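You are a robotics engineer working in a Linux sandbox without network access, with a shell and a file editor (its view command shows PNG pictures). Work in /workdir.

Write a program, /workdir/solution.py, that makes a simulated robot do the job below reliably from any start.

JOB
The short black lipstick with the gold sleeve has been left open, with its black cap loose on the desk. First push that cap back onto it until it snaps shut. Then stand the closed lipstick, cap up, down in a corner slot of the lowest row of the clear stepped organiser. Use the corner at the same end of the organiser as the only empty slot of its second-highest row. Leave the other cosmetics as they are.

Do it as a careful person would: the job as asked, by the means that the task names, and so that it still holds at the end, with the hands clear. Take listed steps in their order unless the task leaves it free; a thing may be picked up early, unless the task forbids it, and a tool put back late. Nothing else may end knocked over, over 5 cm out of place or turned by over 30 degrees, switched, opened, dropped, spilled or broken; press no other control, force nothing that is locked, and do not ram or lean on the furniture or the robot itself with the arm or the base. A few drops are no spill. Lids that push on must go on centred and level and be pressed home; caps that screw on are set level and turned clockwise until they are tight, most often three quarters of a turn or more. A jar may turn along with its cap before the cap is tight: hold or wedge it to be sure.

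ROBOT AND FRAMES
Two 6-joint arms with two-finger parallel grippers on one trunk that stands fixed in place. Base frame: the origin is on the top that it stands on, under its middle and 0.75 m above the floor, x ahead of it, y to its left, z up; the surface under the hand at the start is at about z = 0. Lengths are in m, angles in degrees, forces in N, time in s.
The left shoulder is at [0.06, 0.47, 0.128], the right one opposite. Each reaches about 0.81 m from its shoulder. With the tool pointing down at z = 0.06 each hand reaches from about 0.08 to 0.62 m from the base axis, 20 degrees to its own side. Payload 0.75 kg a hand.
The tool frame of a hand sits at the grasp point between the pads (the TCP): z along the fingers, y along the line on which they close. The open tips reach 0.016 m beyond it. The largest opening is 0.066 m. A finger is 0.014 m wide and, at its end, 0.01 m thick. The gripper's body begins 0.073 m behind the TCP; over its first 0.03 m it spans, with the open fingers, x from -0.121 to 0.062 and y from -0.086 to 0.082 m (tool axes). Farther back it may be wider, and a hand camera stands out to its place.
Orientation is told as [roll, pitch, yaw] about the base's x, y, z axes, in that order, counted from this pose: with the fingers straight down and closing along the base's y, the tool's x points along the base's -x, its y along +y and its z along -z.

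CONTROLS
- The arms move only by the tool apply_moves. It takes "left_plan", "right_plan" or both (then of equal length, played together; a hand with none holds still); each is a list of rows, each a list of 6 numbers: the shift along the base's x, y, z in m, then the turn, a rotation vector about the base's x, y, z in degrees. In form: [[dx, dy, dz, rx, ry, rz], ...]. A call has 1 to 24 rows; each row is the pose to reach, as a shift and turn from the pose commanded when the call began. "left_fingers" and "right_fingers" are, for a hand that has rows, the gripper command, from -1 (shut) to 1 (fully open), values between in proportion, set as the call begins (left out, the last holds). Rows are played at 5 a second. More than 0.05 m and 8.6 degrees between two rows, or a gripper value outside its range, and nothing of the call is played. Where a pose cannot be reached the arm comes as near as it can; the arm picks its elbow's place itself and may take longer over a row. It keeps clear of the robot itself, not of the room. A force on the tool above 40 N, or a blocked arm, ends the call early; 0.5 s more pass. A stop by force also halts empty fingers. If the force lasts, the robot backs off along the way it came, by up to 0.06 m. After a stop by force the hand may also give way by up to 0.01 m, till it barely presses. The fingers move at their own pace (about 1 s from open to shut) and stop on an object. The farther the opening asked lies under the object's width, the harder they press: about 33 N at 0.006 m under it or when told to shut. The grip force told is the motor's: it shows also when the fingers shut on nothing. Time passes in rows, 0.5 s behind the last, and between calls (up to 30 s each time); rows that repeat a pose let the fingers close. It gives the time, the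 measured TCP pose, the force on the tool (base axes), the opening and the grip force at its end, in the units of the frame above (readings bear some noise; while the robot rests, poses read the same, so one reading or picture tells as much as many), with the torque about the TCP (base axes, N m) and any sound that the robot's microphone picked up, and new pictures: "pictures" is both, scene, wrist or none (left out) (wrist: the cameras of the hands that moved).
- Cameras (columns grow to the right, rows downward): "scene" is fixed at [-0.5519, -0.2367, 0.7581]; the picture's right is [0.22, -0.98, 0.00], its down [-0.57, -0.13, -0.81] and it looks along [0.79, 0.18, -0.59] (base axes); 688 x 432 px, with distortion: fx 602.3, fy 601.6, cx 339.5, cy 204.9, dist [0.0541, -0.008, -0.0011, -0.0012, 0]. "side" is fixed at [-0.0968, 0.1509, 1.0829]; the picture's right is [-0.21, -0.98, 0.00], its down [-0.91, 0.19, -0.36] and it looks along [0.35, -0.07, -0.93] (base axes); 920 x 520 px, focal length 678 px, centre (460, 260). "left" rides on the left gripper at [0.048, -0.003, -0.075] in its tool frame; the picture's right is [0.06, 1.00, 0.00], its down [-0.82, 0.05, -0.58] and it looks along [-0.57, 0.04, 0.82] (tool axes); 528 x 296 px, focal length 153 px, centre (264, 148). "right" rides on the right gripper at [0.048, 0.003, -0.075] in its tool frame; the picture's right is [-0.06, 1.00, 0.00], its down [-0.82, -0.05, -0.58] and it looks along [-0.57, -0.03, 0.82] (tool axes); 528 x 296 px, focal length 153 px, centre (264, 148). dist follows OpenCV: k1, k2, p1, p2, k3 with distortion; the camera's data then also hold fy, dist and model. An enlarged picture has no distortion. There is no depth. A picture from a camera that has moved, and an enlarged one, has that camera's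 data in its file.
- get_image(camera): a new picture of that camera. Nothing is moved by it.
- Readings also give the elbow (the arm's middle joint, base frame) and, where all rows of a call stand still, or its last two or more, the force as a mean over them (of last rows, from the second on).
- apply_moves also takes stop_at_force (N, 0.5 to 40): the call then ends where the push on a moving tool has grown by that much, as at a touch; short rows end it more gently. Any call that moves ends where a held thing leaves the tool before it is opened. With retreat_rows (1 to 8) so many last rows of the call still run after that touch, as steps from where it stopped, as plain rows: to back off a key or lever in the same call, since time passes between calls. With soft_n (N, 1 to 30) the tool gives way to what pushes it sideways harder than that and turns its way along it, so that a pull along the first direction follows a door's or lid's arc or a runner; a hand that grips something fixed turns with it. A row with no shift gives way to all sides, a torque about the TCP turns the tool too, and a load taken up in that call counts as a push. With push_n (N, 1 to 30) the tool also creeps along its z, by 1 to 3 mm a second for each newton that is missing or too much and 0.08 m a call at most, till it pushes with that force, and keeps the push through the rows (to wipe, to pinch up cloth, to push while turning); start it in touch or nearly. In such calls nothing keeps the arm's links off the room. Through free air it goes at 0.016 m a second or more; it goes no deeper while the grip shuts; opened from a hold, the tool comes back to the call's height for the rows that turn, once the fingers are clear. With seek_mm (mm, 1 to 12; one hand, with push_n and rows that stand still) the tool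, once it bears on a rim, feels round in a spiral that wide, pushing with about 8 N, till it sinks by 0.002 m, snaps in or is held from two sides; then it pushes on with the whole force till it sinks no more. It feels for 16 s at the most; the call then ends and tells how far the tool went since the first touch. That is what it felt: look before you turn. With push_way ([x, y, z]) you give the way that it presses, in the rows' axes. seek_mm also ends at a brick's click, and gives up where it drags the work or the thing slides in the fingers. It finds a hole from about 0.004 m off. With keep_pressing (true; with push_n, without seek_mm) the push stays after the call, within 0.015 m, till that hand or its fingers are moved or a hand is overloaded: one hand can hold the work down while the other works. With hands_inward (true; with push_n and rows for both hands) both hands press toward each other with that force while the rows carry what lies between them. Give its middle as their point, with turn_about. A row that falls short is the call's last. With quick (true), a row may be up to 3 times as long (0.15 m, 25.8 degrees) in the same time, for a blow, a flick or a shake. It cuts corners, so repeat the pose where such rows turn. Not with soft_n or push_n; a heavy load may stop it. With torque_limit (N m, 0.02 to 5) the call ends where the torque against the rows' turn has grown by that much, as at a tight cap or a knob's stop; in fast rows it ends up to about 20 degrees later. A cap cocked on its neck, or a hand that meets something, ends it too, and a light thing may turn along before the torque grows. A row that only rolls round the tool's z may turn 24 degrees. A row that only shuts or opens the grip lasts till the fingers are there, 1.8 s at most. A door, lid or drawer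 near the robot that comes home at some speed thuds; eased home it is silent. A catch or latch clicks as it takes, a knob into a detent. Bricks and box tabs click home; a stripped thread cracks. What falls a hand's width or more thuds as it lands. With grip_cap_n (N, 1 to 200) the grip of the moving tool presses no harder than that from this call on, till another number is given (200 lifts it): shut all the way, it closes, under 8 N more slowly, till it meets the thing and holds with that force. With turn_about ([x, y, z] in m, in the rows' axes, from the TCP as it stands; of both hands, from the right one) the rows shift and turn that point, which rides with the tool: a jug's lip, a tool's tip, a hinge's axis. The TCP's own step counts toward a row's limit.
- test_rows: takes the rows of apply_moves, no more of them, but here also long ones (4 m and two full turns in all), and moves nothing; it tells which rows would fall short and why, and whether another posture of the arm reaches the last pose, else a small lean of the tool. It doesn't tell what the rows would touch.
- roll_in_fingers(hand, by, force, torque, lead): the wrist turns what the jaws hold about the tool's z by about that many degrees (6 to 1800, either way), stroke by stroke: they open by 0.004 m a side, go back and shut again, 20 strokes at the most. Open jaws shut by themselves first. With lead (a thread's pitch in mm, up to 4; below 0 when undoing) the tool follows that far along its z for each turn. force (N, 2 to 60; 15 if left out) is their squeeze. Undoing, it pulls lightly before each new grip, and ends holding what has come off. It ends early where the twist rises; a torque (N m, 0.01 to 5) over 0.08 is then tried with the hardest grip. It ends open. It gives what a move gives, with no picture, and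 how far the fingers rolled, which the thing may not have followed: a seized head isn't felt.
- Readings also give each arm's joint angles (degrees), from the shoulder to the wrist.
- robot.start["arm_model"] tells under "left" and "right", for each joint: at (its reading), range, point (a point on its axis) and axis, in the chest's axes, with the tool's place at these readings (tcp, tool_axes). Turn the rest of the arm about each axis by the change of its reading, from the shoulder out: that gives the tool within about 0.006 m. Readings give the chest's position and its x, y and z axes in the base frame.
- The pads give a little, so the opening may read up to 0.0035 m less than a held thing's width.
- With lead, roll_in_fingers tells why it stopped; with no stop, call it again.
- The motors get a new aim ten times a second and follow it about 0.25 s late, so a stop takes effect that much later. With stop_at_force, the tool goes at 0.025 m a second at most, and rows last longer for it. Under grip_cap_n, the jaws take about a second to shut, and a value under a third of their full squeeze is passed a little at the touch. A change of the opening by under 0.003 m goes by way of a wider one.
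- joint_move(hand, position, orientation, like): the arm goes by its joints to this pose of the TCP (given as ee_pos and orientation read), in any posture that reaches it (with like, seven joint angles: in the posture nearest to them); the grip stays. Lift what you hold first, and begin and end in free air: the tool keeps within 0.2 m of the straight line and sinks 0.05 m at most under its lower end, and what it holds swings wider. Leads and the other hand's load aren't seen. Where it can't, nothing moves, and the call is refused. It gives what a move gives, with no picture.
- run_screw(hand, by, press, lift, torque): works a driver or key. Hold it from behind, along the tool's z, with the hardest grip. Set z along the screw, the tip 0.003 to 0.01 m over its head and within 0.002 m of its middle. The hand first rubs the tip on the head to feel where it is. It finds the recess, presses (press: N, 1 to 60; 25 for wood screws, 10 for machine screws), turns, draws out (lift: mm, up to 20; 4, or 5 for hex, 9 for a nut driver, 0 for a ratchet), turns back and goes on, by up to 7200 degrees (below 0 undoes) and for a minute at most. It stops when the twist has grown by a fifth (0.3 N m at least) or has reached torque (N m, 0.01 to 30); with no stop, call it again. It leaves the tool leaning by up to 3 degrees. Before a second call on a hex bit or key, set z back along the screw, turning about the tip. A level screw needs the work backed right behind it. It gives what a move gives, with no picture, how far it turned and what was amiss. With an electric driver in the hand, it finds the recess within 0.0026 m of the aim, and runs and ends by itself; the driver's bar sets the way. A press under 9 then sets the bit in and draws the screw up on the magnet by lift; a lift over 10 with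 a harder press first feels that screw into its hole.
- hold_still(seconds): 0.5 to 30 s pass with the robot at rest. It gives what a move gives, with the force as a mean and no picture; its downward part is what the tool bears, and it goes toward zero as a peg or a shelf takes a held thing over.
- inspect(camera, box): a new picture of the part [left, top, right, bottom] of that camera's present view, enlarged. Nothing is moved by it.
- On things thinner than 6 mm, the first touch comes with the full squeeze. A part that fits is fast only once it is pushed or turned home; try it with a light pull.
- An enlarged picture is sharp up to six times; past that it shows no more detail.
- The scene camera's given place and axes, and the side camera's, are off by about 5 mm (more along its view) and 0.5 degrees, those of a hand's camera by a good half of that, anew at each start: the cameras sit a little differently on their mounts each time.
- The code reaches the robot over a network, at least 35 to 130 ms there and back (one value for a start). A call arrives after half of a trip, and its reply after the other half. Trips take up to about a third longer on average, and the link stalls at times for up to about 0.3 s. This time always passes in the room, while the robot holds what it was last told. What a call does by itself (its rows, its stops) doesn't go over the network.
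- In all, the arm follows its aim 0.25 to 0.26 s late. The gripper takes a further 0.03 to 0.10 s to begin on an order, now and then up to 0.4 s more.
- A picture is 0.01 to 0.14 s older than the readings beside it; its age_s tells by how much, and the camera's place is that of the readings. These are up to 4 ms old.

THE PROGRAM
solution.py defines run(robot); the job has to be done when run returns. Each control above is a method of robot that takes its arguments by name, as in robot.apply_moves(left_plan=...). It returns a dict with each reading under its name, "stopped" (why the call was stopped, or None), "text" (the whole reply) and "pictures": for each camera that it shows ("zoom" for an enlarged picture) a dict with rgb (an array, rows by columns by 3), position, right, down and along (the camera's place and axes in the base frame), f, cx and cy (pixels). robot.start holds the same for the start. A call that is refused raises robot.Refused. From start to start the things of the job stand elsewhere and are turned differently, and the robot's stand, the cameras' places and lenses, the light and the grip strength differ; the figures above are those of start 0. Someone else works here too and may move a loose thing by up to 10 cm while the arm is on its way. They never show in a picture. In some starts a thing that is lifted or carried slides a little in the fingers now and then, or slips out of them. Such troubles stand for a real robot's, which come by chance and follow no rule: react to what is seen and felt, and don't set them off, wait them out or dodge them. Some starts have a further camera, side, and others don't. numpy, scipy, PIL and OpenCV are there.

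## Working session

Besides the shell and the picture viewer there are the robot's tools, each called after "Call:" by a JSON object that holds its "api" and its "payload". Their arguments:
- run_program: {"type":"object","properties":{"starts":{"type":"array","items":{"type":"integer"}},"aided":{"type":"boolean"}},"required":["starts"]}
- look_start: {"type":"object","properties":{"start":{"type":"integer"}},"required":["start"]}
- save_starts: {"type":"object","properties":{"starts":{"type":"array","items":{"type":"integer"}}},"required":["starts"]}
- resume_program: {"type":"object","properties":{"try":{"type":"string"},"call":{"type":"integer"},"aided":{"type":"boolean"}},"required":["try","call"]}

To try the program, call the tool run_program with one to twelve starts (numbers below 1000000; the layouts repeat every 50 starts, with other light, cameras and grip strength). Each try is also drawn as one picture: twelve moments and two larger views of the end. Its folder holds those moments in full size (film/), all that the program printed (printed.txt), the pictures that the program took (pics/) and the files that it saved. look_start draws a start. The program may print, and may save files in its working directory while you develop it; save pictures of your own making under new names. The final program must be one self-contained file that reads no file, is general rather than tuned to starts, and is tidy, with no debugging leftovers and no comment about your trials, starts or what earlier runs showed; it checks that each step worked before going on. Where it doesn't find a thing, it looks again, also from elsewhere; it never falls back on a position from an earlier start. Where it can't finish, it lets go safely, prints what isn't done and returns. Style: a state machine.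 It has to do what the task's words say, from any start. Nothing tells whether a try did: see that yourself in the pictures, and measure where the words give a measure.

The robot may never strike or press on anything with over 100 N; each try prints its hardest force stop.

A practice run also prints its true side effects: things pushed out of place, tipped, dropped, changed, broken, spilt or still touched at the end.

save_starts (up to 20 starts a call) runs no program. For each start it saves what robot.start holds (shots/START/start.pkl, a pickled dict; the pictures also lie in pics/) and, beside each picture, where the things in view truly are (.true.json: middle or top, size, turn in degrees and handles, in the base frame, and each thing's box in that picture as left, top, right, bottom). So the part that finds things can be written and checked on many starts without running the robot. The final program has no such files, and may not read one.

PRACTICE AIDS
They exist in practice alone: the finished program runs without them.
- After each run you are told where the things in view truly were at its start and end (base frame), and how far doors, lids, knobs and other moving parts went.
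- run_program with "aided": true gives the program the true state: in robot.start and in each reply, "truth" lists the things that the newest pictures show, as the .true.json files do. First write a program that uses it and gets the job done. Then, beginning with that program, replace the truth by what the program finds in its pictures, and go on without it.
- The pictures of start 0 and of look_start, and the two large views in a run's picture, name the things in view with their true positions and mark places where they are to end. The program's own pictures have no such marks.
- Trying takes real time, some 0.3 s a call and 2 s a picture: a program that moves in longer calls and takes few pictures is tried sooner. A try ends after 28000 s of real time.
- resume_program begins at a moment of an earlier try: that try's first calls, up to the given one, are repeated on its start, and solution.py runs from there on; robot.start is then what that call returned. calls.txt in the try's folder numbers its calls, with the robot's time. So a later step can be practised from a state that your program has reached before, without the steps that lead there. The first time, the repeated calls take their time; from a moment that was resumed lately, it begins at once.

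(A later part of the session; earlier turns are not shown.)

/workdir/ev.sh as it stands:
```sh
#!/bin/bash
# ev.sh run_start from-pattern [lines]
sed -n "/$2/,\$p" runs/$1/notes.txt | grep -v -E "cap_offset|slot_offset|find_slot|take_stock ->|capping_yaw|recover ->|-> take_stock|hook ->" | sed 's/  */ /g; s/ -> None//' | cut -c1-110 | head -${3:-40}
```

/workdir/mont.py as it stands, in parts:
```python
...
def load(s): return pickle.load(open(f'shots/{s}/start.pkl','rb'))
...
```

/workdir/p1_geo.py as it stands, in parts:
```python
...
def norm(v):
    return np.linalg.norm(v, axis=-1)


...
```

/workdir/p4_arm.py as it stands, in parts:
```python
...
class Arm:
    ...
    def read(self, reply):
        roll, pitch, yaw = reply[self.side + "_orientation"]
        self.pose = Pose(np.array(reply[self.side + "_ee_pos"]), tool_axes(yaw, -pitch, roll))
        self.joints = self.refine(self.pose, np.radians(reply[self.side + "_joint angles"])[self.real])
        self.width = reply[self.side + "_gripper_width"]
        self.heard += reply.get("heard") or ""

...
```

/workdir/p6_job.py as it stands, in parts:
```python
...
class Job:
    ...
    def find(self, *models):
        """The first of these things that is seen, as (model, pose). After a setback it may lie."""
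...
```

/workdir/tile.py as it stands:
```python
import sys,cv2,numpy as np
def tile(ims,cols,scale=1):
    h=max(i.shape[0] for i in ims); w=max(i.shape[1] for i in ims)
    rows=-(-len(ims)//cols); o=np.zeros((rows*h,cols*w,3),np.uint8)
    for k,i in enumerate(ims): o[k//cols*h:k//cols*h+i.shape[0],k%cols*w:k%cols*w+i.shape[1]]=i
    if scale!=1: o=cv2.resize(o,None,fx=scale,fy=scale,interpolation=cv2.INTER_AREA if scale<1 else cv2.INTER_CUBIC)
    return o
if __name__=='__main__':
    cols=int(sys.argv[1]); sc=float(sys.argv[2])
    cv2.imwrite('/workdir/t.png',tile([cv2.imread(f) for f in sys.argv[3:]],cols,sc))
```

```bash
cd /workdir && ./ev.sh 032_start184 "FORCED" 70; cat pv.py
```

```text
#27 t=40 FORCED DROP bring_cap [ 117.1 -140.5 134.8]
#27 t=40 SETBACK in measure_load : the cap is not in the fingers | open=0.93
#45 t=40 find -> open lipstick P[ 131.2 -150.7 0. ] ax[0. 0.] open=0.82
#49 t=40 find -> cap P[462.8 -88.7 0. ] ax[0. 0.] cap=0.81
#51 t=40 choose_grip -> -31.6 15.0 
#53 t=100 spot -> P[469. -99.1 8.1] ax[ 3.9 57.1] cap=0.67
#55 t=100 choose_grip -> 86.1 5 
#58 t=111 SETBACK in spot : the cap is not where it was | cap=0.67
#61 t=112 find -> open lipstick P[ 129.8 -143.8 0. ] ax[0. 0.] open=0.93
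#68 t=112 find -> cap P[ 137. -104. 9.7] ax[-17.7 54.5] cap=1.00
#69 t=112 choose_grip -> 108.0 -20.0 
#71 t=128 spot -> P[ 139.3 -112.5 6.5] ax[-15.6 55.1] cap=0.99
#74 t=133 spot -> P[ 146.7 -114. 10.5] ax[-14.6 55.4] cap=0.89
#77 t=136 spot -> P[ 146.9 -112.5 10.3] ax[-14.5 55.4] cap=0.94
#78 t=138 grip held P[25.8 -0. 21. ] ax[-53.8 -0. ] w=18.3 cap=0.94
#81 t=144 measure_load held P[24.4 -1. 20.9] ax[-53.7 0.1] w=18.3 cap=1.00
#87 t=157 measure_load held P[24.5 -1. 20.8] ax[-53.8 -0.3] w=18.3 cap=1.00
#89 t=162 push [ 158.1 -210.8 41.3] F[-0.28, -2.58, 7.19]
#94 t=170 find -> open lipstick P[ 130.1 -143.9 0. ] ax[0. 0.] open=0.81
#106 t=170 find -> cap P[ 148.1 -210.1 0. ] ax[0. 0.] cap=0.85
#107 t=170 choose_grip -> -18.7 15.0 
#109 t=191 spot -> P[ 158.4 -221.1 0.8] ax[-0.6 1. ] cap=0.96
#112 t=195 spot -> P[ 157.3 -218.6 0.2] ax[-0.3 1.6] cap=0.92
#114 t=197 spot -> P[ 158.2 -218. 0. ] ax[-0.7 1.7] cap=0.96
#115 t=199 grip held P[ 8.3 0. 32.7] ax[-14.5 0. ] w=18.6 cap=0.96
#118 t=205 measure_load held P[ 8.6 -1.1 31.9] ax[-13.6 0.2] w=18.6 cap=1.00
#120 t=205 find -> open lipstick P[ 129.9 -143.8 0. ] ax[0. 0.] open=0.94
#123 t=210 measure_load held P[ 8.6 -1.1 31.8] ax[-13.5 0.2] w=18.6 cap=1.00
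#124 t=210 spot -> P[ 143.6 -160.4 0.8] ax[-0.7 0.9] open=0.95
#126 t=213 spot -> P[ 142.6 -158.9 -0.5] ax[0.1 1.5] open=0.90
#128 t=215 spot -> P[ 146.4 -158.4 1.8] ax[-1.1 0.4] open=0.95
#128 t=215 bring_cap -> hook drift [-3.9 -0.5 -2.3]
#147 t=237 slide_on -> press 
#148 t=239 HEARD snap
#148 t=239 push [ 144.8 -153.4 60.6] F[-1.14, 1.59, 15.11]
#151 t=243 measure_load held P[15.9 -1.6 59.2] ax[-14.7 0.5] w=18.6 clos=1.00
#153 t=247 HEARD thud
#154 t=249 FORCED DROP carry [ 144.6 -155.3 188.9]
#155 t=253 SETBACK in measure_load : the closed lipstick is not in the fingers | clos=1.00
#174 t=254 find -> closed lipstick P[140. -92.1 9.7] ax[ 6. 57.] clos=0.95
#175 t=254 choose_grip -> 84.0 -20.0 
#178 t=341 spot -> P[143. -96.4 4.2] ax[10.2 56.4] clos=0.97
#181 t=346 spot -> P[144.4 -94.5 13.1] ax[10.5 56.2] clos=0.93
#183 t=348 spot -> P[144.3 -93.3 13.1] ax[10.4 56.2] clos=0.92
#184 t=351 grip held P[51.6 0. 31. ] ax[-53.8 0. ] w=18.6 clos=0.92
#187 t=354 measure_load held P[52.5 -1.5 31.2] ax[-52.8 0.4] w=18.6 clos=0.97
#187 t=354 take_lipstick -> set_down 
#196 t=371 measure_load held P[52.5 -1.4 30.4] ax[-53.8 0.1] w=18.6 clos=0.99
#198 t=376 push [ 148.2 -229.1 68.4] F[-0.04, -1.84, 6.72]
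#216 t=383 find -> closed lipstick P[ 144.2 -233.6 0. ] ax[0. 0.] clos=0.86
#217 t=383 choose_grip -> -19.6 15.0 
#219 t=444 spot -> P[ 154.7 -244.4 0.1] ax[-0.2 0.9] clos=0.95
#222 t=447 spot -> P[ 152.6 -242.1 0. ] ax[0.1 1.5] clos=0.90
#224 t=450 spot -> P[ 153.6 -241.5 -0.2] ax[-0.1 1.5] clos=0.94
#225 t=452 grip held P[14.5 0. 58.7] ax[-14.7 -0. ] w=18.9 clos=0.94
#225 t=452 take_lipstick -> press 
#226 t=454 push [ 154.4 -235.5 59.7] F[-0.8, 0.58, 16.13]
#229 t=458 measure_load held P[14.3 -1.4 58.3] ax[-14.4 0.3] w=18.9 clos=1.00
#232 t=465 measure_load held P[14.3 -1.4 58.3] ax[-14.3 0.3] w=18.9 clos=0.95
#235 t=468 measure_load held P[14.4 -1.3 58.4] ax[-14.5 0.2] w=18.9 clos=0.84
#237 t=472 carry -> lower 
#239 t=472 measure_load held P[14.4 -1.3 58.6] ax[-14.7 0.2] w=18.9 clos=0.97
#244 t=478 HEARD pop
#246 t=478 measure_load held P[14.5 -1.8 58.3] ax[-14.5 0.9] w=18.9 clos=0.98
#246 t=478 SETBACK in lower : the lipstick would not go down into the slot | org=0.80
#250 t=484 SETBACK in measure_load : the closed lipstick cannot be made out in the fingers | clos=0.54
#255 t=490 SETBACK in measure_load : the closed lipstick cannot be made out in the fingers | clos=1.00
#257 t=495 push [ 200.9 -224.4 64. ] F[0.61, 1.27, 5.62]
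#272 t=502 find -> open lipstick P[ 347.3 -187.2 0. ] ax[0. 0.] open=0.92
#275 t=502 find -> cap P[ 193.3 -201.5 0. ] ax[0. 0.] cap=0.93
import sys,pickle,cv2,numpy as np
from tile import tile
d=sys.argv[1]; L=pickle.load(open(f'runs/{d}/log.pkl','rb')); ims=[]
a,b=int(sys.argv[2]),int(sys.argv[3])
for i in range(a,b+1):
    n,k,o=L[i]
    print(i,n,'t=%.1f'%o.get('time',0),np.round(np.array(o.get('right_ee_pos',[0]))*1000,1),o.get('right_orientation'),o.get('right_mean force') or o.get('right_wrist_force'),o.get('heard'),o.get('stopped'))
    for c,p in (o.get('pictures') or {}).items():
        im=cv2.resize(np.asarray(p['rgb'])[...,::-1],(528,296)); cv2.putText(im,'#%d %s'%(i,k.get('camera')),(4,16),0,.5,(0,255,255)); ims.append(im)
if ims: cv2.imwrite('t.png',tile(ims,3))
```

```bash
cd /workdir && ./ev.sh 032_start183 "FORCED" 45; echo ------; ./ev.sh 032_start179 "FORCED" 70
```

```text
#22 t=36 FORCED DROP take_cap [128.9 -40.1 119.4]
#23 t=36 SETBACK in measure_load : the cap is not in the fingers | cap=0.95
#26 t=37 find -> open lipstick P[ 69. -222.7 0. ] ax[0. 0.] open=1.00
#47 t=37 find -> cap P[109.7 29.1 0. ] ax[0. 0.] cap=0.97
#63 t=37 choose_grip -> 114.3 15.0 
#66 t=75 spot -> P[110.1 17.3 -1.9] ax[-2. 0.8] cap=0.98
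#69 t=79 spot -> P[108.3 18.8 1. ] ax[-1.9 -0.1] cap=0.93
#73 t=84 spot -> P[106.5 19.1 0.6] ax[-1.6 -0.5] cap=0.97
#74 t=86 grip held P[ 6.8 0. 32.3] ax[-14.2 -0. ] w=18.6 cap=0.97
#77 t=91 measure_load held P[ 8.3 1.5 31.6] ax[-13.1 -0.3] w=18.6 cap=0.98
#79 t=91 find -> open lipstick P[ 69. -222.7 0. ] ax[0. 0.] open=1.00
#83 t=103 measure_load held P[ 8.4 1.5 31.6] ax[-13. -0.2] w=18.6 cap=0.98
#84 t=103 spot -> P[ 60.6 -213.2 3.9] ax[-2.2 -1.9] open=0.93
#86 t=106 spot -> P[ 59.9 -216.2 3.9] ax[-2.2 -1.5] open=0.86
#88 t=108 spot -> P[ 55.5 -212. 4.2] ax[-1.8 -2.3] open=0.96
#88 t=108 bring_cap -> hook drift [ 4.3 -4.2 -0.4]
#109 t=127 SETBACK in hook : the cap would not line up with the sleeve | cap=0.98 open=1.00
#113 t=132 SETBACK in measure_load : the closed lipstick cannot be made out in the fingers | clos=0.52
#114 t=132 measure_load held P[ 8.4 1.5 31.5] ax[-13. -0.2] w=18.6 cap=0.98
#116 t=132 find -> open lipstick P[ 76. -222.5 0. ] ax[0. 0.] open=1.00
#119 t=137 measure_load held P[ 8.4 1.5 31.5] ax[-12.9 -0.2] w=18.6 cap=0.98
#120 t=137 spot -> P[ 67.7 -213. 4.8] ax[-2.4 -1.8] open=0.94
#122 t=140 spot -> P[ 67.2 -216.2 3.6] ax[-2.3 -1.4] open=0.87
#124 t=142 spot -> P[ 62.9 -211.7 4.3] ax[-2. -2.3] open=0.97
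#124 t=142 bring_cap -> hook drift [ 4.3 -4.5 -0.6]
#145 t=161 SETBACK in hook : the cap would not line up with the sleeve | cap=0.98 open=1.00
#149 t=166 SETBACK in measure_load : the closed lipstick cannot be made out in the fingers | clos=0.96
#150 t=166 measure_load held P[ 8.4 1.5 31.5] ax[-12.9 -0.1] w=18.6 cap=0.98
#152 t=166 find -> open lipstick P[ 78.6 -222.2 0. ] ax[0. 0.] open=1.00
#155 t=171 measure_load held P[ 8.3 1.5 31.5] ax[-12.9 -0.2] w=18.6 cap=0.98
#156 t=171 spot -> P[ 70.6 -212.8 4.3] ax[-2.3 -1.8] open=0.94
#158 t=173 spot -> P[ 69.9 -216.2 3.7] ax[-2.3 -1.4] open=0.89
#160 t=176 spot -> P[ 65.5 -211.4 4.3] ax[-2. -2.2] open=0.98
#160 t=176 bring_cap -> hook drift [ 4.4 -4.8 -0.6]
#181 t=194 SETBACK in hook : the cap would not line up with the sleeve | cap=0.98 open=0.98
#185 t=199 SETBACK in measure_load : the closed lipstick cannot be made out in the fingers | clos=0.98
#186 t=199 measure_load held P[ 8.3 1.5 31.5] ax[-13. -0.2] w=18.6 cap=0.98
#188 t=199 find -> open lipstick P[ 81.6 -222.3 0. ] ax[0. 0.] open=1.00
#191 t=205 measure_load held P[ 8.3 1.5 31.5] ax[-13. -0.2] w=18.6 cap=0.98
#192 t=205 spot -> P[ 73.2 -212.8 4.8] ax[-2.5 -1.8] open=0.94
#194 t=207 spot -> P[ 72.7 -216.1 3.8] ax[-2.3 -1.3] open=0.93
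#196 t=210 spot -> P[ 68.9 -211.3 4.1] ax[-2. -2.3] open=0.98
#196 t=210 bring_cap -> hook drift [ 3.9 -4.8 -0.2]
#217 t=228 SETBACK in hook : the cap would not line up with the sleeve | cap=0.98 open=0.98
#221 t=233 SETBACK in measure_load : the closed lipstick cannot be made out in the fingers | clos=0.52
------
#24 t=45 FORCED DROP take_cap [138.5 -49.6 116.7]
#25 t=46 SETBACK in measure_load : the cap is not in the fingers | cap=0.91
#28 t=46 find -> open lipstick P[ 117.9 -125.9 0. ] ax[0. 0.] open=0.97
#35 t=46 find -> cap P[111. -38. 9.7] ax[-52.3 23.3] cap=1.00
#57 t=46 choose_grip -> 156.0 20 
#61 t=79 spot -> P[114.5 -45.1 -0.2] ax[-54.4 17.6] cap=0.99
#86 t=79 choose_grip -> 162.1 35 
#88 t=87 spot -> P[111.9 -45.7 -1.9] ax[-54.5 17.6] cap=1.00
#91 t=91 spot -> P[106.2 -42.6 2.8] ax[-54.7 16.7] cap=0.98
#93 t=93 spot -> P[104.1 -41.9 4.1] ax[-54.8 16.4] cap=0.81
#94 t=96 grip held P[ 30.9 -0. -10.1] ax[-46.8 -0. ] w=18.6 cap=0.81
#97 t=101 measure_load held P[ 32.5 -1.1 -10.2] ax[-47.7 -1.6] w=18.6 cap=0.73
#105 t=120 measure_load held P[ 32.5 -1.2 -11.1] ax[-46.4 -1.5] w=18.5 cap=1.00
#107 t=124 push [ 178. -203.3 24.7] F[-1.77, 0.98, 7.18]
#112 t=132 find -> open lipstick P[ 117.9 -126. 0. ] ax[0. 0.] open=0.97
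#118 t=132 find -> cap P[ 144. -203. 9.7] ax[57.3 0. ] cap=1.00
#119 t=132 choose_grip -> 0.0 -20.0 
#122 t=149 spot -> P[ 159.9 -202.7 12.1] ax[56.7 5. ] cap=1.00
#125 t=154 spot -> P[ 149.6 -218.9 1.8] ax[56.9 5.6] cap=0.98
#127 t=157 spot -> P[ 144.2 -218.2 1.8] ax[56.9 6.2] cap=0.95
#128 t=159 grip held P[32.3 0. 22.9] ax[-54. 0.] w=18.7 cap=0.95
#131 t=164 measure_load held P[32.8 -0.7 23. ] ax[-53.8 -2.6] w=18.7 cap=1.00
#137 t=175 measure_load held P[32.7 -0.9 23.1] ax[-53.8 -2.2] w=18.7 cap=1.00
#139 t=180 push [ 155. -210.7 45.4] F[0.58, -1.55, 7.99]
#144 t=188 find -> open lipstick P[ 117.9 -126. 0. ] ax[0. 0.] open=0.97
#157 t=188 find -> cap P[ 167. -224.3 0. ] ax[0. 0.] cap=1.00
#158 t=188 choose_grip -> -23.5 15.0 
#160 t=210 spot -> P[ 188.6 -225.8 4.5] ax[-3.7 0.8] cap=0.92
#163 t=214 spot -> P[ 180.9 -229.1 2.3] ax[-3.9 1.6] cap=0.89
#166 t=218 spot -> P[ 177.4 -226.9 2. ] ax[-3.6 1.5] cap=0.95
#167 t=220 grip held P[12.5 0. 31.2] ax[-15. -0.] w=18.5 cap=0.95
#170 t=226 measure_load held P[12.9 -2.4 30.9] ax[-14.2 0.3] w=18.5 cap=0.98
#172 t=226 find -> open lipstick P[ 117.9 -126. 0. ] ax[0. 0.] open=0.97
#175 t=231 measure_load held P[12.9 -2.4 30.8] ax[-14.1 0.4] w=18.5 cap=0.93
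#176 t=231 spot -> P[ 133.2 -126.2 6.7] ax[-5. 0.2] open=0.90
#178 t=234 spot -> P[ 130.9 -129.8 2.5] ax[-4.5 0.5] open=0.85
#180 t=237 spot -> P[ 127.4 -123.7 7.9] ax[-4.1 0.4] open=0.94
#180 t=237 bring_cap -> hook drift [ 3.5 -6.1 -5.4]
#197 t=258 slide_on -> press 
#198 t=261 HEARD snap
#198 t=261 push [ 133.4 -124.1 62.4] F[-1.11, 4.01, 14.27]
#201 t=265 measure_load held P[21. -3.2 57.5] ax[-15.7 0.9] w=18.5 clos=1.00
#203 t=269 HEARD thud
#204 t=271 FORCED DROP carry [ 133. -124.8 195.6]
#205 t=276 SETBACK in measure_load : the closed lipstick is not in the fingers | clos=1.00
#212 t=277 find -> closed lipstick P[113.6 -56.8 9.7] ax[-6. 57.] clos=0.95
#225 t=277 choose_grip -> 96.0 35 
#228 t=331 spot -> P[120.5 -55.7 -2.5] ax[-10.1 56.3] clos=0.95
#231 t=336 spot -> P[110.1 -53.1 4.3] ax[-11. 56.2] clos=0.99
#237 t=344 spot -> P[108.8 -46.8 6.9] ax[-11.3 56. ] clos=0.71
#238 t=346 grip held P[ 50.6 0. -24.3] ax[-45.8 -0. ] w=18.5 clos=0.71
#241 t=350 measure_load held P[ 59. -0.3 -29.8] ax[-46.9 -1.6] w=18.5 clos=1.00
#241 t=350 take_lipstick -> set_down 
#248 t=365 measure_load held P[ 58.5 -0.5 -28.3] ax[-47. -1.5] w=18.5 clos=1.00
#250 t=370 push [ 115.5 -173.9 23.2] F[-1.12, 1.81, 5.88]
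#262 t=377 find -> closed lipstick P[ 50.1 -199. 9.7] ax[56. 11.9] clos=0.92
#263 t=377 choose_grip -> 12.0 -20.0 
#266 t=429 spot -> P[ 79.4 -191.5 10.8] ax[53.7 19.7] clos=0.86
#269 t=434 SETBACK in spot : the closed lipstick is not where it was | clos=0.86
#278 t=440 find -> closed lipstick P[ 50.1 -199.1 9.7] ax[56. 11.9] clos=0.91
#279 t=440 choose_grip -> 12.0 -20.0 
#282 t=495 spot -> P[ 78.6 -191.4 10.8] ax[53.7 19.8] clos=0.84
#285 t=500 SETBACK in spot : the closed lipstick is not where it was | clos=0.84
#295 t=506 find -> closed lipstick P[ 50.1 -199.1 9.7] ax[56. 11.9] clos=0.91
#296 t=506 choose_grip -> 12.0 -20.0 
#299 t=557 spot -> P[ 79.5 -191.2 10.8] ax[53.7 19.7] clos=0.88
#302 t=562 SETBACK in spot : the closed lipstick is not where it was | clos=0.88
#312 t=567 find -> closed lipstick P[ 50.1 -199.1 9.7] ax[56. 11.9] clos=0.92
#313 t=567 choose_grip -> 12.0 -20.0 
#316 t=619 spot -> P[ 77.8 -191.9 10.1] ax[53.7 19.9] clos=0.88
```

```bash
cd /workdir && sed -n '/#79 /,/#116 /p' runs/032_start183/notes.txt | sed 's/  */ /g' | cut -c1-190; echo; sed -n '/#188 /,$p' runs/032_start183/notes.txt | grep -v cap_offset | sed 's/  */ /g' | cut -c1-150 | tail -32
```

```text
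#79 t=91 find -> open lipstick P[ 69. -222.7 0. ] ax[0. 0.] open=1.00
#80 t=91 capping_yaw -> -2.1 
#80 t=91 take_stock -> bring_cap 
#83 t=103 measure_load -> None held P[ 8.4 1.5 31.6] ax[-13. -0.2] w=18.6 cap=0.98
#84 t=103 spot -> P[ 60.6 -213.2 3.9] ax[-2.2 -1.9] open=0.93
#86 t=106 spot -> P[ 59.9 -216.2 3.9] ax[-2.2 -1.5] open=0.86
#88 t=108 spot -> P[ 55.5 -212. 4.2] ax[-1.8 -2.3] open=0.96
#88 t=108 bring_cap -> hook drift [ 4.3 -4.2 -0.4]
#90 t=110 cap_offset -> [ 3.2 -0.2 4.9] lip P[ 54.8 -212.4 4.1] ax[-1.8 -2.3] capTilt [19.7 0.6] cap=0.98 open=0.95
#92 t=112 cap_offset -> [ 4. -0.3 2.4] lip P[ 54.5 -212.3 3.8] ax[-2.1 -1.9] capTilt [19.9 0.3] cap=0.98 open=0.97
#94 t=114 cap_offset -> [ 4.1 -0.4 2.2] lip P[ 54.7 -212.2 3.8] ax[-1.8 -2. ] capTilt [20.1 0.2] cap=0.98 open=0.98
#96 t=116 cap_offset -> [ 4.2 -0.5 2. ] lip P[ 55. -212.1 3.8] ax[-1.2 -2.1] capTilt [21.2 0.1] cap=0.98 open=0.96
#98 t=117 cap_offset -> [ 4.6 -0.6 2.1] lip P[ 55.6 -212.1 3.8] ax[-1.3 -2.3] capTilt [21.3 -0.3] cap=0.98 open=0.97
#100 t=119 cap_offset -> [ 4.7 -0.7 2. ] lip P[ 56. -211.8 4. ] ax[-1.1 -2.2] capTilt [21.8 -0.1] cap=0.98 open=0.98
#102 t=121 cap_offset -> [ 4.9 -0.8 1.9] lip P[ 56.6 -211.6 4.2] ax[-1.1 -2.5] capTilt [21.9 -0.4] cap=0.98 open=0.97
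#104 t=122 cap_offset -> [ 5.2 -0.9 1.8] lip P[ 57.6 -211.7 3.7] ax[-0.3 -3.2] capTilt [23.2 -1.3] cap=0.98 open=0.97
#106 t=124 cap_offset -> [ 5.5 -1.1 1.7] lip P[ 58.7 -211.7 3.7] ax[-0.5 -4. ] capTilt [23.2 -2.1] cap=0.98 open=1.00
#108 t=125 cap_offset -> [ 5.8 -1.1 1.5] lip P[ 59.7 -211.7 4. ] ax[-0.4 -4.2] capTilt [23.4 -2.4] cap=0.98 open=1.00
#109 t=127 SETBACK in hook : the cap would not line up with the sleeve | cap=0.98 open=1.00
#113 t=132 SETBACK in measure_load : the closed lipstick cannot be made out in the fingers | clos=0.52
#114 t=132 measure_load -> None held P[ 8.4 1.5 31.5] ax[-13. -0.2] w=18.6 cap=0.98
#114 t=132 recover -> take_stock 
#116 t=132 find -> open lipstick P[ 76. -222.5 0. ] ax[0. 0.] open=1.00

#188 t=199 find -> open lipstick P[ 81.6 -222.3 0. ] ax[0. 0.] open=1.00
#189 t=199 capping_yaw -> -5.0 
#189 t=199 take_stock -> bring_cap 
#191 t=205 measure_load -> None held P[ 8.3 1.5 31.5] ax[-13. -0.2] w=18.6 cap=0.98
#192 t=205 spot -> P[ 73.2 -212.8 4.8] ax[-2.5 -1.8] open=0.94
#194 t=207 spot -> P[ 72.7 -216.1 3.8] ax[-2.3 -1.3] open=0.93
#196 t=210 spot -> P[ 68.9 -211.3 4.1] ax[-2. -2.3] open=0.98
#196 t=210 bring_cap -> hook drift [ 3.9 -4.8 -0.2]
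#217 t=228 SETBACK in hook : the cap would not line up with the sleeve | cap=0.98 open=0.98
#221 t=233 SETBACK in measure_load : the closed lipstick cannot be made out in the fingers | clos=0.52
#222 t=233 measure_load -> None held P[ 8.3 1.5 31.6] ax[-13. -0.2] w=18.6 cap=0.98
#222 t=233 recover -> take_stock 
#224 t=233 find -> open lipstick P[ 85. -222.1 0. ] ax[0. 0.] open=1.00
#225 t=233 capping_yaw -> -5.8 
#225 t=233 take_stock -> bring_cap 
#227 t=238 measure_load -> None held P[ 8.3 1.5 31.5] ax[-12.9 -0.2] w=18.6 cap=0.98
#228 t=238 spot -> P[ 77.1 -213. 4.2] ax[-2.3 -1.7] open=0.94
#230 t=241 spot -> P[ 76.3 -215.9 4. ] ax[-2.3 -1.3] open=0.91
#232 t=243 spot -> P[ 72.4 -211.3 4.3] ax[-2. -2.2] open=0.98
#232 t=243 bring_cap -> hook drift [ 3.9 -4.6 -0.3]
#253 t=262 SETBACK in hook : the cap would not line up with the sleeve | cap=0.98 open=1.00
#260 t=271 measure_load -> None held P[ 8.2 1.5 31.8] ax[-13.5 -0.2] w=18.6 cap=0.98
#262 t=276 push -> None [ 11.4 -193.2 37.4] F[0.45, 0.23, 5.14]
#265 t=284 set_down -> take_stock 
#268 t=294 give_up -> None 
```

```bash
cd /workdir && python3 pv.py 032_start183 88 109 | cut -c1-150
```

```text
88 inspect t=0.0 [0] None None None None
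89 apply_moves t=110.5 [  39.2 -216.5   89. ] [2.9, -35.0, -2.6] [0.1, 1.4, -2.7] None None
90 inspect t=0.0 [0] None None None None
91 apply_moves t=112.3 [  37.8 -215.6   86.1] [1.9, -35.5, -1.8] [-1.6, 2.0, 0.7] None None
92 inspect t=0.0 [0] None None None None
93 apply_moves t=114.0 [  38.  -215.5   86. ] [1.9, -35.5, -1.8] [1.7, -3.1, 2.5] None None
94 inspect t=0.0 [0] None None None None
95 apply_moves t=115.6 [  38.3 -215.4   85.7] [1.7, -36.1, -1.4] [-1.7, 1.3, 2.4] None None
96 inspect t=0.0 [0] None None None None
97 apply_moves t=117.4 [  38.4 -215.5   85.7] [1.5, -36.2, -1.3] [1.1, -2.2, 3.2] None None
98 inspect t=0.0 [0] None None None None
99 apply_moves t=119.0 [  38.7 -215.1   85.5] [1.4, -36.6, -1.0] [-1.0, -1.7, 5.4] None None
100 inspect t=0.0 [0] None None None None
101 apply_moves t=120.6 [  38.9 -215.2   85.4] [1.3, -36.7, -1.0] [2.0, -3.6, 2.3] None None
102 inspect t=0.0 [0] None None None None
103 apply_moves t=122.2 [  40.4 -215.2   85.1] [1.0, -37.2, -0.9] [-2.1, 2.0, 6.8] None None
104 inspect t=0.0 [0] None None None None
105 apply_moves t=123.8 [  40.6 -215.4   84.8] [0.8, -37.4, -0.8] [-2.2, -2.8, 6.6] None None
106 inspect t=0.0 [0] None None None None
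107 apply_moves t=125.4 [  41.1 -215.7   84.9] [0.8, -37.6, -0.9] [2.0, -3.1, 6.5] None None
108 inspect t=0.0 [0] None None None None
109 apply_moves t=127.1 [  42.7 -216.1   84.6] [0.7, -37.7, -0.9] [-2.5, -3.4, 9.2] None None
```

View /workdir/t.png

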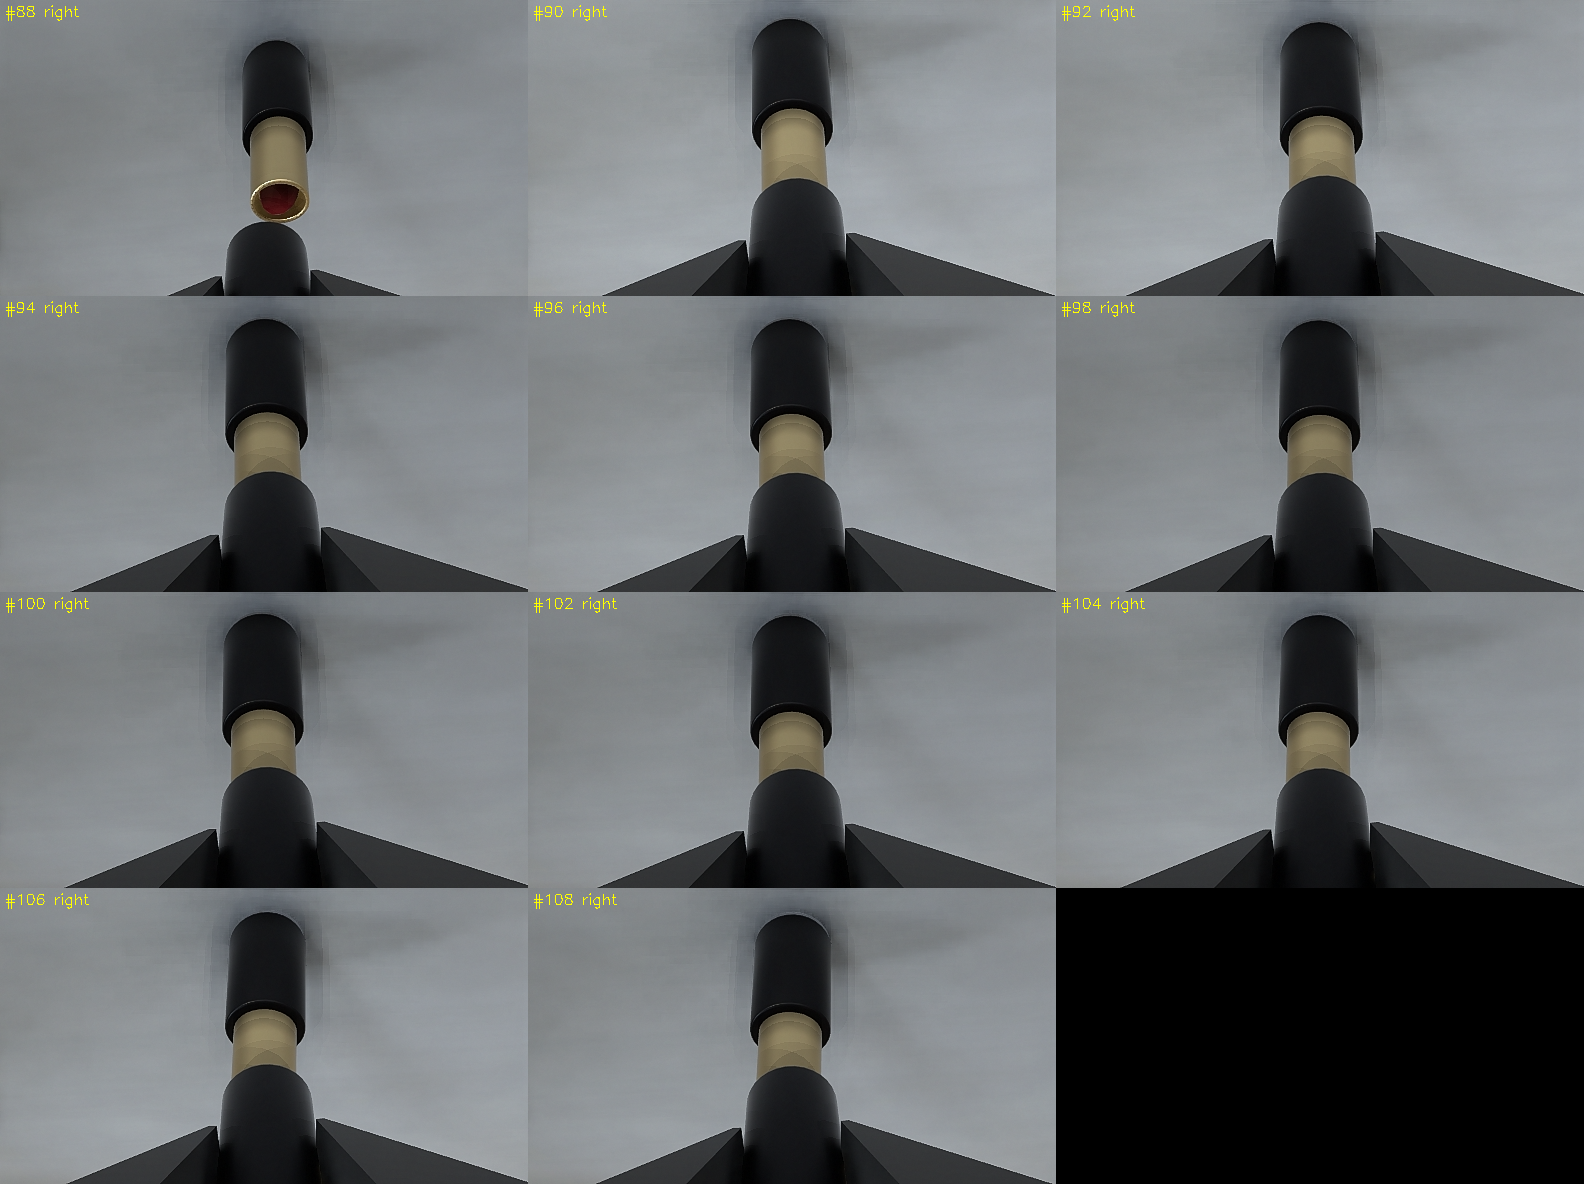

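```bash
cd /workdir && python3 pv.py 032_start183 64 83 | grep -c inspect; python3 pv.py 032_start183 64 78 >/dev/null
```

```text
6
```

View /workdir/t.png

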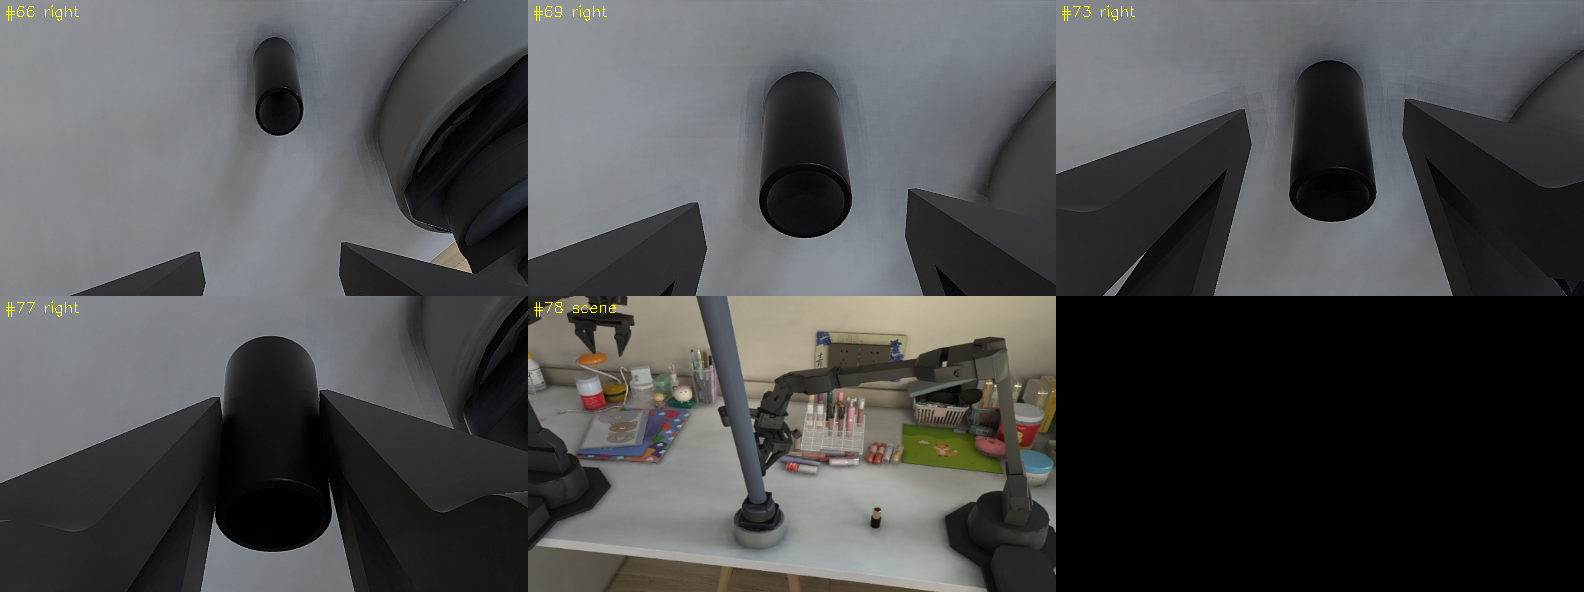

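```bash
cd /workdir && ls runs | sed 's/_start.*//' | sort | uniq -c | awk '{printf "%s:%s ", $2,$1}'; echo; for d in runs/*_start*; do [ -f $d/notes.txt ] || continue; if ! grep -q FORCED $d/notes.txt; then n=$(grep -c SETBACK $d/notes.txt); [ $n -gt 0 ] && echo "$d $n: $(grep SETBACK $d/notes.txt | head -2 | cut -c1-110 | tr '\n' ';')"; fi; done; ls runs/029_start162
```

```text
002:1 004:1 005:1 006:1 007:1 008:1 009:1 010:1 011:2 012:1 013:1 014:2 015:4 016:2 017:2 018:1 019:6 020:1 021:4 022:8 023:12 024:12 025:8 026:6 027:12 028:4 029:12 030:6 031:3 032:6 
runs/018_start0 1: #24 t=34 SETBACK in spot : the open lipstick is not where it was | cap=1.00;
runs/019_start23 13: #49 t=20 SETBACK in grip : the open lipstick is out of reach | cap=0.93;#92 t=31 SETBACK in grip : the open lipstick is out of reach | cap=0.94;
runs/019_start24 13: #71 t=82 SETBACK in lower : the lipstick would not line up with the slot | org=0.82;#103 t=113 SETBACK in let_go : the lipstick does not stand in the slot | org=0.45 clos=0.57;
runs/019_start3 2: #44 t=61 SETBACK in hook : the arm fell short of its aim | cap=1.00 open=0.93;#47 t=65 SETBACK in set_down : there is no room on the desk | cap=1.00 open=0.93;
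runs/023_start17 4: #91 t=119 SETBACK in lower : the lipstick would not go down into the slot | clos=0.80 org=0.84;#127 t=157 SETBACK in lower : the lipstick would not go down into the slot | clos=0.81 org=0.83;
runs/024_start29 25: #48 t=65 SETBACK in slide_on : the cap did not go over the sleeve | cap=0.97 open=0.91;#52 t=70 SETBACK in measure_load : the closed lipstick cannot be made out in the fingers | clos=0.80;
runs/024_start31 1: #1 t=2 SETBACK in make_way : the arm stopped short: out of reach | ;
runs/025_start57 6: #73 t=83 SETBACK in slide_on : the cap did not go over the sleeve | cap=1.00 open=0.88;#77 t=88 SETBACK in measure_load : the closed lipstick cannot be made out in the fingers | clos=0.74;
runs/025_start74 4: #223 t=279 SETBACK in lower : the lipstick would not go down into the slot | clos=0.88 org=0.52;#244 t=313 SETBACK in spot : the closed lipstick is not where it was | clos=0.52;
runs/027_start124 2: #49 t=54 SETBACK in hook : the cap's lip passed over the sleeve | cap=0.96 open=0.73;#53 t=59 SETBACK in measure_load : the closed lipstick cannot be made out in the fingers | clos=0.78;
runs/027_start153 13: #30 t=37 SETBACK in grip : the arm stopped short: out of reach | cap=0.82;#31 t=38 SETBACK in recover : the arm stopped short: out of reach | cap=0.82;
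runs/032_start181 5: #24 t=34 SETBACK in measure_load : the closed lipstick cannot be made out in the fingers | clos=0.17;#25 t=34 SETBACK in measure_load : the cap cannot be made out in the fingers | cap=0.22;
calls.txt
film
film.png
fits0.png
fits1.png
log.pkl
moves.pkl
notes.txt
pics
printed.txt
solution.py
```

```bash
cd /workdir && python3 - <<'E'
import re,glob,numpy as np,pickle
tot=0
for d in sorted(glob.glob('runs/02[2-9]_start*')):
    try: t=open(d+'/notes.txt').read()
    except: continue
    tot+=1
    P=lambda s: np.array([float(x) for x in s.split()])
    lips=[P(m) for m in re.findall(r'find -> open lipstick P\[([^\]]*)\]',t)]
    caps=[P(m) for m in re.findall(r'find -> cap P\[([^\]]*)\]',t)]
    held=[P(m) for m in re.findall(r'measure_load -> None held P\[([^\]]*)\].*clos=',t)]
    heldc=[P(m) for m in re.findall(r'measure_load -> None held P\[([^\]]*)\].*cap=',t)]
    s=''
    if len(lips)>1 and np.linalg.norm(lips[1]-lips[0])>12: s+=' lip moved %s->%s'%(lips[0],lips[1])
    if len(held)>1 and np.ptp(held,axis=0).max()>1.5: s+=' closed slid %s'%np.ptp(held,axis=0).round(1)
    if len(heldc)>1 and np.ptp(heldc,axis=0).max()>1.5: s+=' cap slid %s'%np.ptp(heldc,axis=0).round(1)
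    if s: print(d,s)
print(tot)
E
cat runs/029_start162/printed.txt | head -20
```

```text
runs/022_start1  closed slid [0.2 0.3 1.6]
runs/022_start7  cap slid [0.2 0.1 1.6]
runs/023_start19  cap slid [0.2 0.1 1.9]
runs/024_start29  lip moved [ 105.7 -123.6    0. ]->[ 128.7 -133.     0. ]
runs/025_start29  lip moved [ 105.7 -123.5    0. ]->[ 128.9 -133.2    0. ]
runs/025_start74  lip moved [  67.8 -325.5    0. ]->[  11.4 -222.9    0. ] closed slid [24.7  3.4 18.6]
runs/025_start79  cap slid [1.9 0.  0.8]
runs/026_start107  cap slid [0.3 0.1 1.8]
runs/026_start29  lip moved [ 105.7 -123.6    0. ]->[ 128.6 -133.     0. ]
runs/026_start74  lip moved [  68.1 -325.1    0. ]->[  11.3 -223.     0. ]
runs/026_start79  cap slid [2.3 0.1 0.9]
runs/027_start150  lip moved [148.6 -97.    0. ]->[  86.4 -144.8    0. ]
runs/027_start158  lip moved [  76.4 -151.8    0. ]->[  87.  -138.5    0. ]
runs/028_start103  cap slid [10.1  0.2  4.3]
runs/028_start153  cap slid [0.2 0.3 2.3]
runs/029_start173  lip moved [  54.9 -327.4    0. ]->[  73.9 -214.5    0. ]
74
Done: the lipstick is capped and stands in the corner slot.
```

```bash
cd /workdir && ./ev.sh 032_start180 "FORCED" 75 | tail -52; echo; ./ev.sh 032_start182 "FORCED DROP carry" 14
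```

```text
#67 t=97 find -> open lipstick P[ -20.5 -215.7 0. ] ax[0. 0.] open=1.00
#70 t=97 find -> cap P[ 76.7 -224.3 0. ] ax[0. 0.] cap=0.86
#71 t=97 choose_grip -> -3.9 15.0 
#73 t=103 spot -> P[ 97.8 -223.5 3.5] ax[ 55.1 -15.6] cap=1.00
#74 t=103 choose_grip -> -15.8 -20.0 
#76 t=105 spot -> P[ 96.7 -223.1 4.8] ax[ 55.2 -15.3] cap=1.00
#79 t=110 spot -> P[ 91.9 -214.5 9.9] ax[ 55.3 -15. ] cap=1.00
#82 t=114 spot -> P[ 92.6 -214.2 9.8] ax[ 55.3 -14.9] cap=1.00
#83 t=116 grip held P[26.3 0. 21.5] ax[-53.8 0. ] w=18.9 cap=1.00
#86 t=122 measure_load held P[26.3 1.3 21.3] ax[-53.9 0.2] w=18.9 cap=1.00
#110 t=150 measure_load held P[26.3 1.3 21.3] ax[-53.9 0.1] w=18.9 cap=1.00
#112 t=155 push [ 146.1 -235.9 36.3] F[-1.07, -0.91, 5.76]
#117 t=164 find -> open lipstick P[ -20.6 -215.7 0. ] ax[0. 0.] open=1.00
#142 t=201 find -> cap P[ 122. -235.2 0. ] ax[0. 0.] cap=1.00
#143 t=201 choose_grip -> -14.8 15.0 
#146 t=210 spot -> P[ 148.4 -239.3 -3.8] ax[1.2 0.9] cap=1.00
#149 t=214 spot -> P[ 147.5 -235.6 -2. ] ax[1. 0.7] cap=0.93
#151 t=216 spot -> P[ 149.1 -235.1 -2.1] ax[0.6 0.8] cap=0.96
#152 t=219 grip held P[ 6.5 0. 32.8] ax[-14.5 -0. ] w=18.9 cap=0.96
#155 t=224 measure_load held P[ 6.9 1.4 32.3] ax[-13.7 -0.1] w=18.9 cap=0.95
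#157 t=224 find -> open lipstick P[ -20.5 -215.6 0. ] ax[0. 0.] open=1.00
#160 t=230 measure_load held P[ 6.9 1.4 32.3] ax[-13.8 0.1] w=18.9 cap=0.95
#161 t=230 spot -> P[ 6.5 -219.1 -1.3] ax[0.1 1. ] open=0.98
#163 t=234 spot -> P[ 4.3 -217. -2.1] ax[0.8 1.1] open=0.87
#165 t=236 spot -> P[ 8.6 -217.5 -1.8] ax[0.1 1. ] open=0.97
#165 t=236 bring_cap -> hook drift [-4.4 0.4 -0.4]
#186 t=261 slide_on -> press 
#187 t=264 HEARD snap
#187 t=264 push [ 3.4 -213.5 58.8] F[-0.9, 0.33, 16.46]
#190 t=268 measure_load held P[14.2 1. 59.6] ax[-14.9 0.4] w=18.8 clos=0.98
#192 t=272 HEARD thud
#193 t=275 FORCED DROP carry [ 2.5 -215.3 184.5]
#194 t=280 SETBACK in measure_load : the closed lipstick is not in the fingers | clos=0.98
#205 t=281 find -> closed lipstick P[ -42.6 -164. 9.7] ax[-28.6 49.6] clos=1.00
#207 t=281 choose_grip -> 120.0 5 
#210 t=328 spot -> P[ -23.6 -162.6 2. ] ax[-23.7 52.1] clos=0.95
#213 t=333 spot -> P[ -23.3 -161.2 6.2] ax[-23.2 52.4] clos=0.75
#219 t=342 spot -> P[ -22.5 -161.7 7.1] ax[-23.1 52.4] clos=0.98
#220 t=344 grip held P[63. -0. 8.2] ax[-57.2 -0. ] w=18.6 clos=0.98
#223 t=348 measure_load held P[64.3 -0.1 6.2] ax[-57.1 1.3] w=18.6 clos=1.00
#223 t=348 take_lipstick -> set_down 
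#232 t=352 SETBACK in set_down : the arm stopped short: out of reach | clos=1.00
#238 t=356 SETBACK in recover : the arm stopped short: out of reach | clos=1.00
#240 t=356 measure_load held P[64.3 -0. 6.1] ax[-57.1 1.2] w=18.6 clos=1.00
#308 t=382 SETBACK in set_down : the arm stopped short: out of reach | clos=1.00
#310 t=383 measure_load held P[64.1 0.3 6.1] ax[-57.1 0.9] w=18.6 clos=1.00
#319 t=389 SETBACK in set_down : the arm stopped short: out of reach | clos=1.00
#321 t=390 measure_load held P[64.4 0.3 6.4] ax[-57.1 0.9] w=18.6 clos=1.00
#397 t=424 SETBACK in set_down : the arm stopped short: out of reach | clos=1.00
#408 t=440 measure_load held P[64.4 0.7 6.5] ax[-57.2 0.5] w=18.6 clos=1.00
#410 t=445 push [ 14.4 -194.8 70.9] F[1.96, -1.79, 6.98]
#417 t=468 give_up 

#84 t=115 FORCED DROP carry [ 33.5 -175. 186.3]
#85 t=120 SETBACK in measure_load : the closed lipstick is not in the fingers | clos=0.99
#108 t=121 find -> closed lipstick P[ 16.3 -135.3 9.7] ax[-28.6 49.6] clos=0.99
#128 t=121 choose_grip -> 120.0 35 
#131 t=224 spot -> P[ 19.1 -126.8 6.5] ax[-29. 49.3] clos=0.96
#160 t=224 SETBACK in choose_grip : the closed lipstick is out of reach | clos=0.96
#193 t=231 find -> closed lipstick P[ 20.5 -128.7 9.7] ax[-28.6 49.6] clos=0.95
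#221 t=231 SETBACK in choose_grip : the closed lipstick is out of reach | clos=0.95
#254 t=350 find -> closed lipstick P[ 20.5 -128.6 9.7] ax[-28.6 49.6] clos=0.95
#282 t=350 SETBACK in choose_grip : the closed lipstick is out of reach | clos=0.95
#315 t=464 find -> closed lipstick P[ 20.6 -128.4 9.7] ax[-28.6 49.6] clos=0.95
#343 t=464 SETBACK in choose_grip : the closed lipstick is out of reach | clos=0.95
#376 t=586 find -> closed lipstick P[ 20.7 -128.7 9.7] ax[-28.6 49.6] clos=0.94
#404 t=586 SETBACK in choose_grip : the closed lipstick is out of reach | clos=0.94
```

```bash
cd /workdir && python3 - <<'E'
import pickle,numpy as np
L=pickle.load(open('runs/032_start180/log.pkl','rb'))
for i in list(range(220,240))+list(range(303,310))+list(range(316,320))+list(range(394,398)):
    n,k,o=L[i]
    if n in('apply_moves','joint_move'):
        t=o['text']; j=t.find('out of reach')
        print(i,n,len(k.get('right_plan',[])),np.round(np.array(o['right_ee_pos'])*1000),o['right_orientation'],o['right_joint angles'], t[max(0,j-100):j+220].replace('\n',' ') if j>=0 else '')
print(L[0][2]['arm_model']['right']['range'], L[0][2]['arm_model']['right']['point'][0], L[0][2]['chest position'])
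E
```

```text
220 apply_moves 6 [ -50. -105.   19.] [0.0, -2.9, 114.4] [106.5, 14.9, 0.0, 113.0, 0.6, 49.3, -8.3] 
221 apply_moves 9 [ -50. -104.   47.] [0.0, -3.1, 114.4] [106.5, 11.9, 0.0, 111.0, 0.5, 54.1, -8.3] 
222 joint_move 0 [ -50. -104.   47.] [0.1, -2.9, 114.3] [106.5, 11.9, 0.0, 111.0, 0.6, 54.3, -8.2] 
227 apply_moves 13 [ -50. -105.   87.] [0.2, -2.8, 114.4] [106.4, 8.1, 0.0, 107.6, 0.6, 61.6, -8.3] angles: [106.4, 8.1, 0.0, 107.6, 0.6, 61.6, -8.3] right_elbow: [0.0291, -0.3731, 0.4155] right hand out of reach, approached as far as the arm can: row 5 (row 5: the arm would meet the robot's body; short by 0.006 m and 0.0 degrees) right joints allow a turn about the tool's z of: [0.0, -160.0] chest position: [0.0001,
232 apply_moves 2 [ -55. -106.   91.] [0.1, -3.3, 114.3] [107.2, 7.6, 0.0, 107.5, 0.6, 61.6, -7.4] 
233 apply_moves 13 [ -55. -107.  111.] [0.1, -4.0, 114.3] [107.3, 5.6, 0.0, 106.0, 0.6, 64.4, -7.3]  angles: [107.3, 5.6, 0.0, 106.0, 0.6, 64.4, -7.3] right_elbow: [0.0336, -0.3872, 0.418] right hand out of reach, approached as far as the arm can: row 5 (row 5: the arm would meet the robot's body; short by 0.011 m and 0.0 degrees) right joints allow a turn about the tool's z of: [0.0, -160.0] chest position: [0.0001,
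238 apply_moves 2 [ -60. -108.  115.] [-0.1, -4.7, 114.2] [108.1, 5.0, 0.0, 106.0, 0.5, 64.4, -6.3] 
239 joint_move 0 [ -60. -108.  116.] [0.0, -4.7, 114.2] [108.1, 4.9, 0.0, 106.0, 0.6, 64.4, -6.4] 
303 apply_moves 12 [ -61. -109.  133.] [0.1, -4.8, 114.1] [108.2, 3.6, 0.0, 104.1, 0.7, 67.5, -6.2] angles: [108.2, 3.6, 0.0, 104.1, 0.7, 67.5, -6.2] right_elbow: [0.0329, -0.3938, 0.4235] right hand out of reach, approached as far as the arm can: row 3 (row 3: the arm would meet the robot's body; short by 0.004 m and 0.0 degrees) right joints allow a turn about the tool's z of: [0.0, -170.0] chest position: [0.0001,
308 apply_moves 2 [ -66. -111.  137.] [0.1, -5.4, 114.1] [109.1, 3.1, 0.0, 104.1, 0.6, 67.5, -5.3] 
309 joint_move 0 [ -67. -111.  137.] [0.1, -5.4, 114.2] [109.1, 3.1, 0.0, 104.1, 0.6, 67.5, -5.4] 
319 apply_moves 2 [ -61. -128.  138.] [-8.1, 1.9, 101.2] [113.6, 5.3, 0.0, 101.3, -7.7, 77.1, 14.1] 
397 apply_moves 2 [ -65. -132.  158.] [-8.0, 1.6, 101.6] [114.4, 3.8, 0.0, 99.2, -7.6, 80.4, 14.2] 
[[-175.0, 175.0], [-104.0, 70.0], [0.0, 0.0], [2.0, 178.0], [-175.0, 175.0], [-105.0, 126.0], [-175.0, 175.0]] [0.06, -0.47, -0.048] [0.0001, 0.0001, 0.1279]
```

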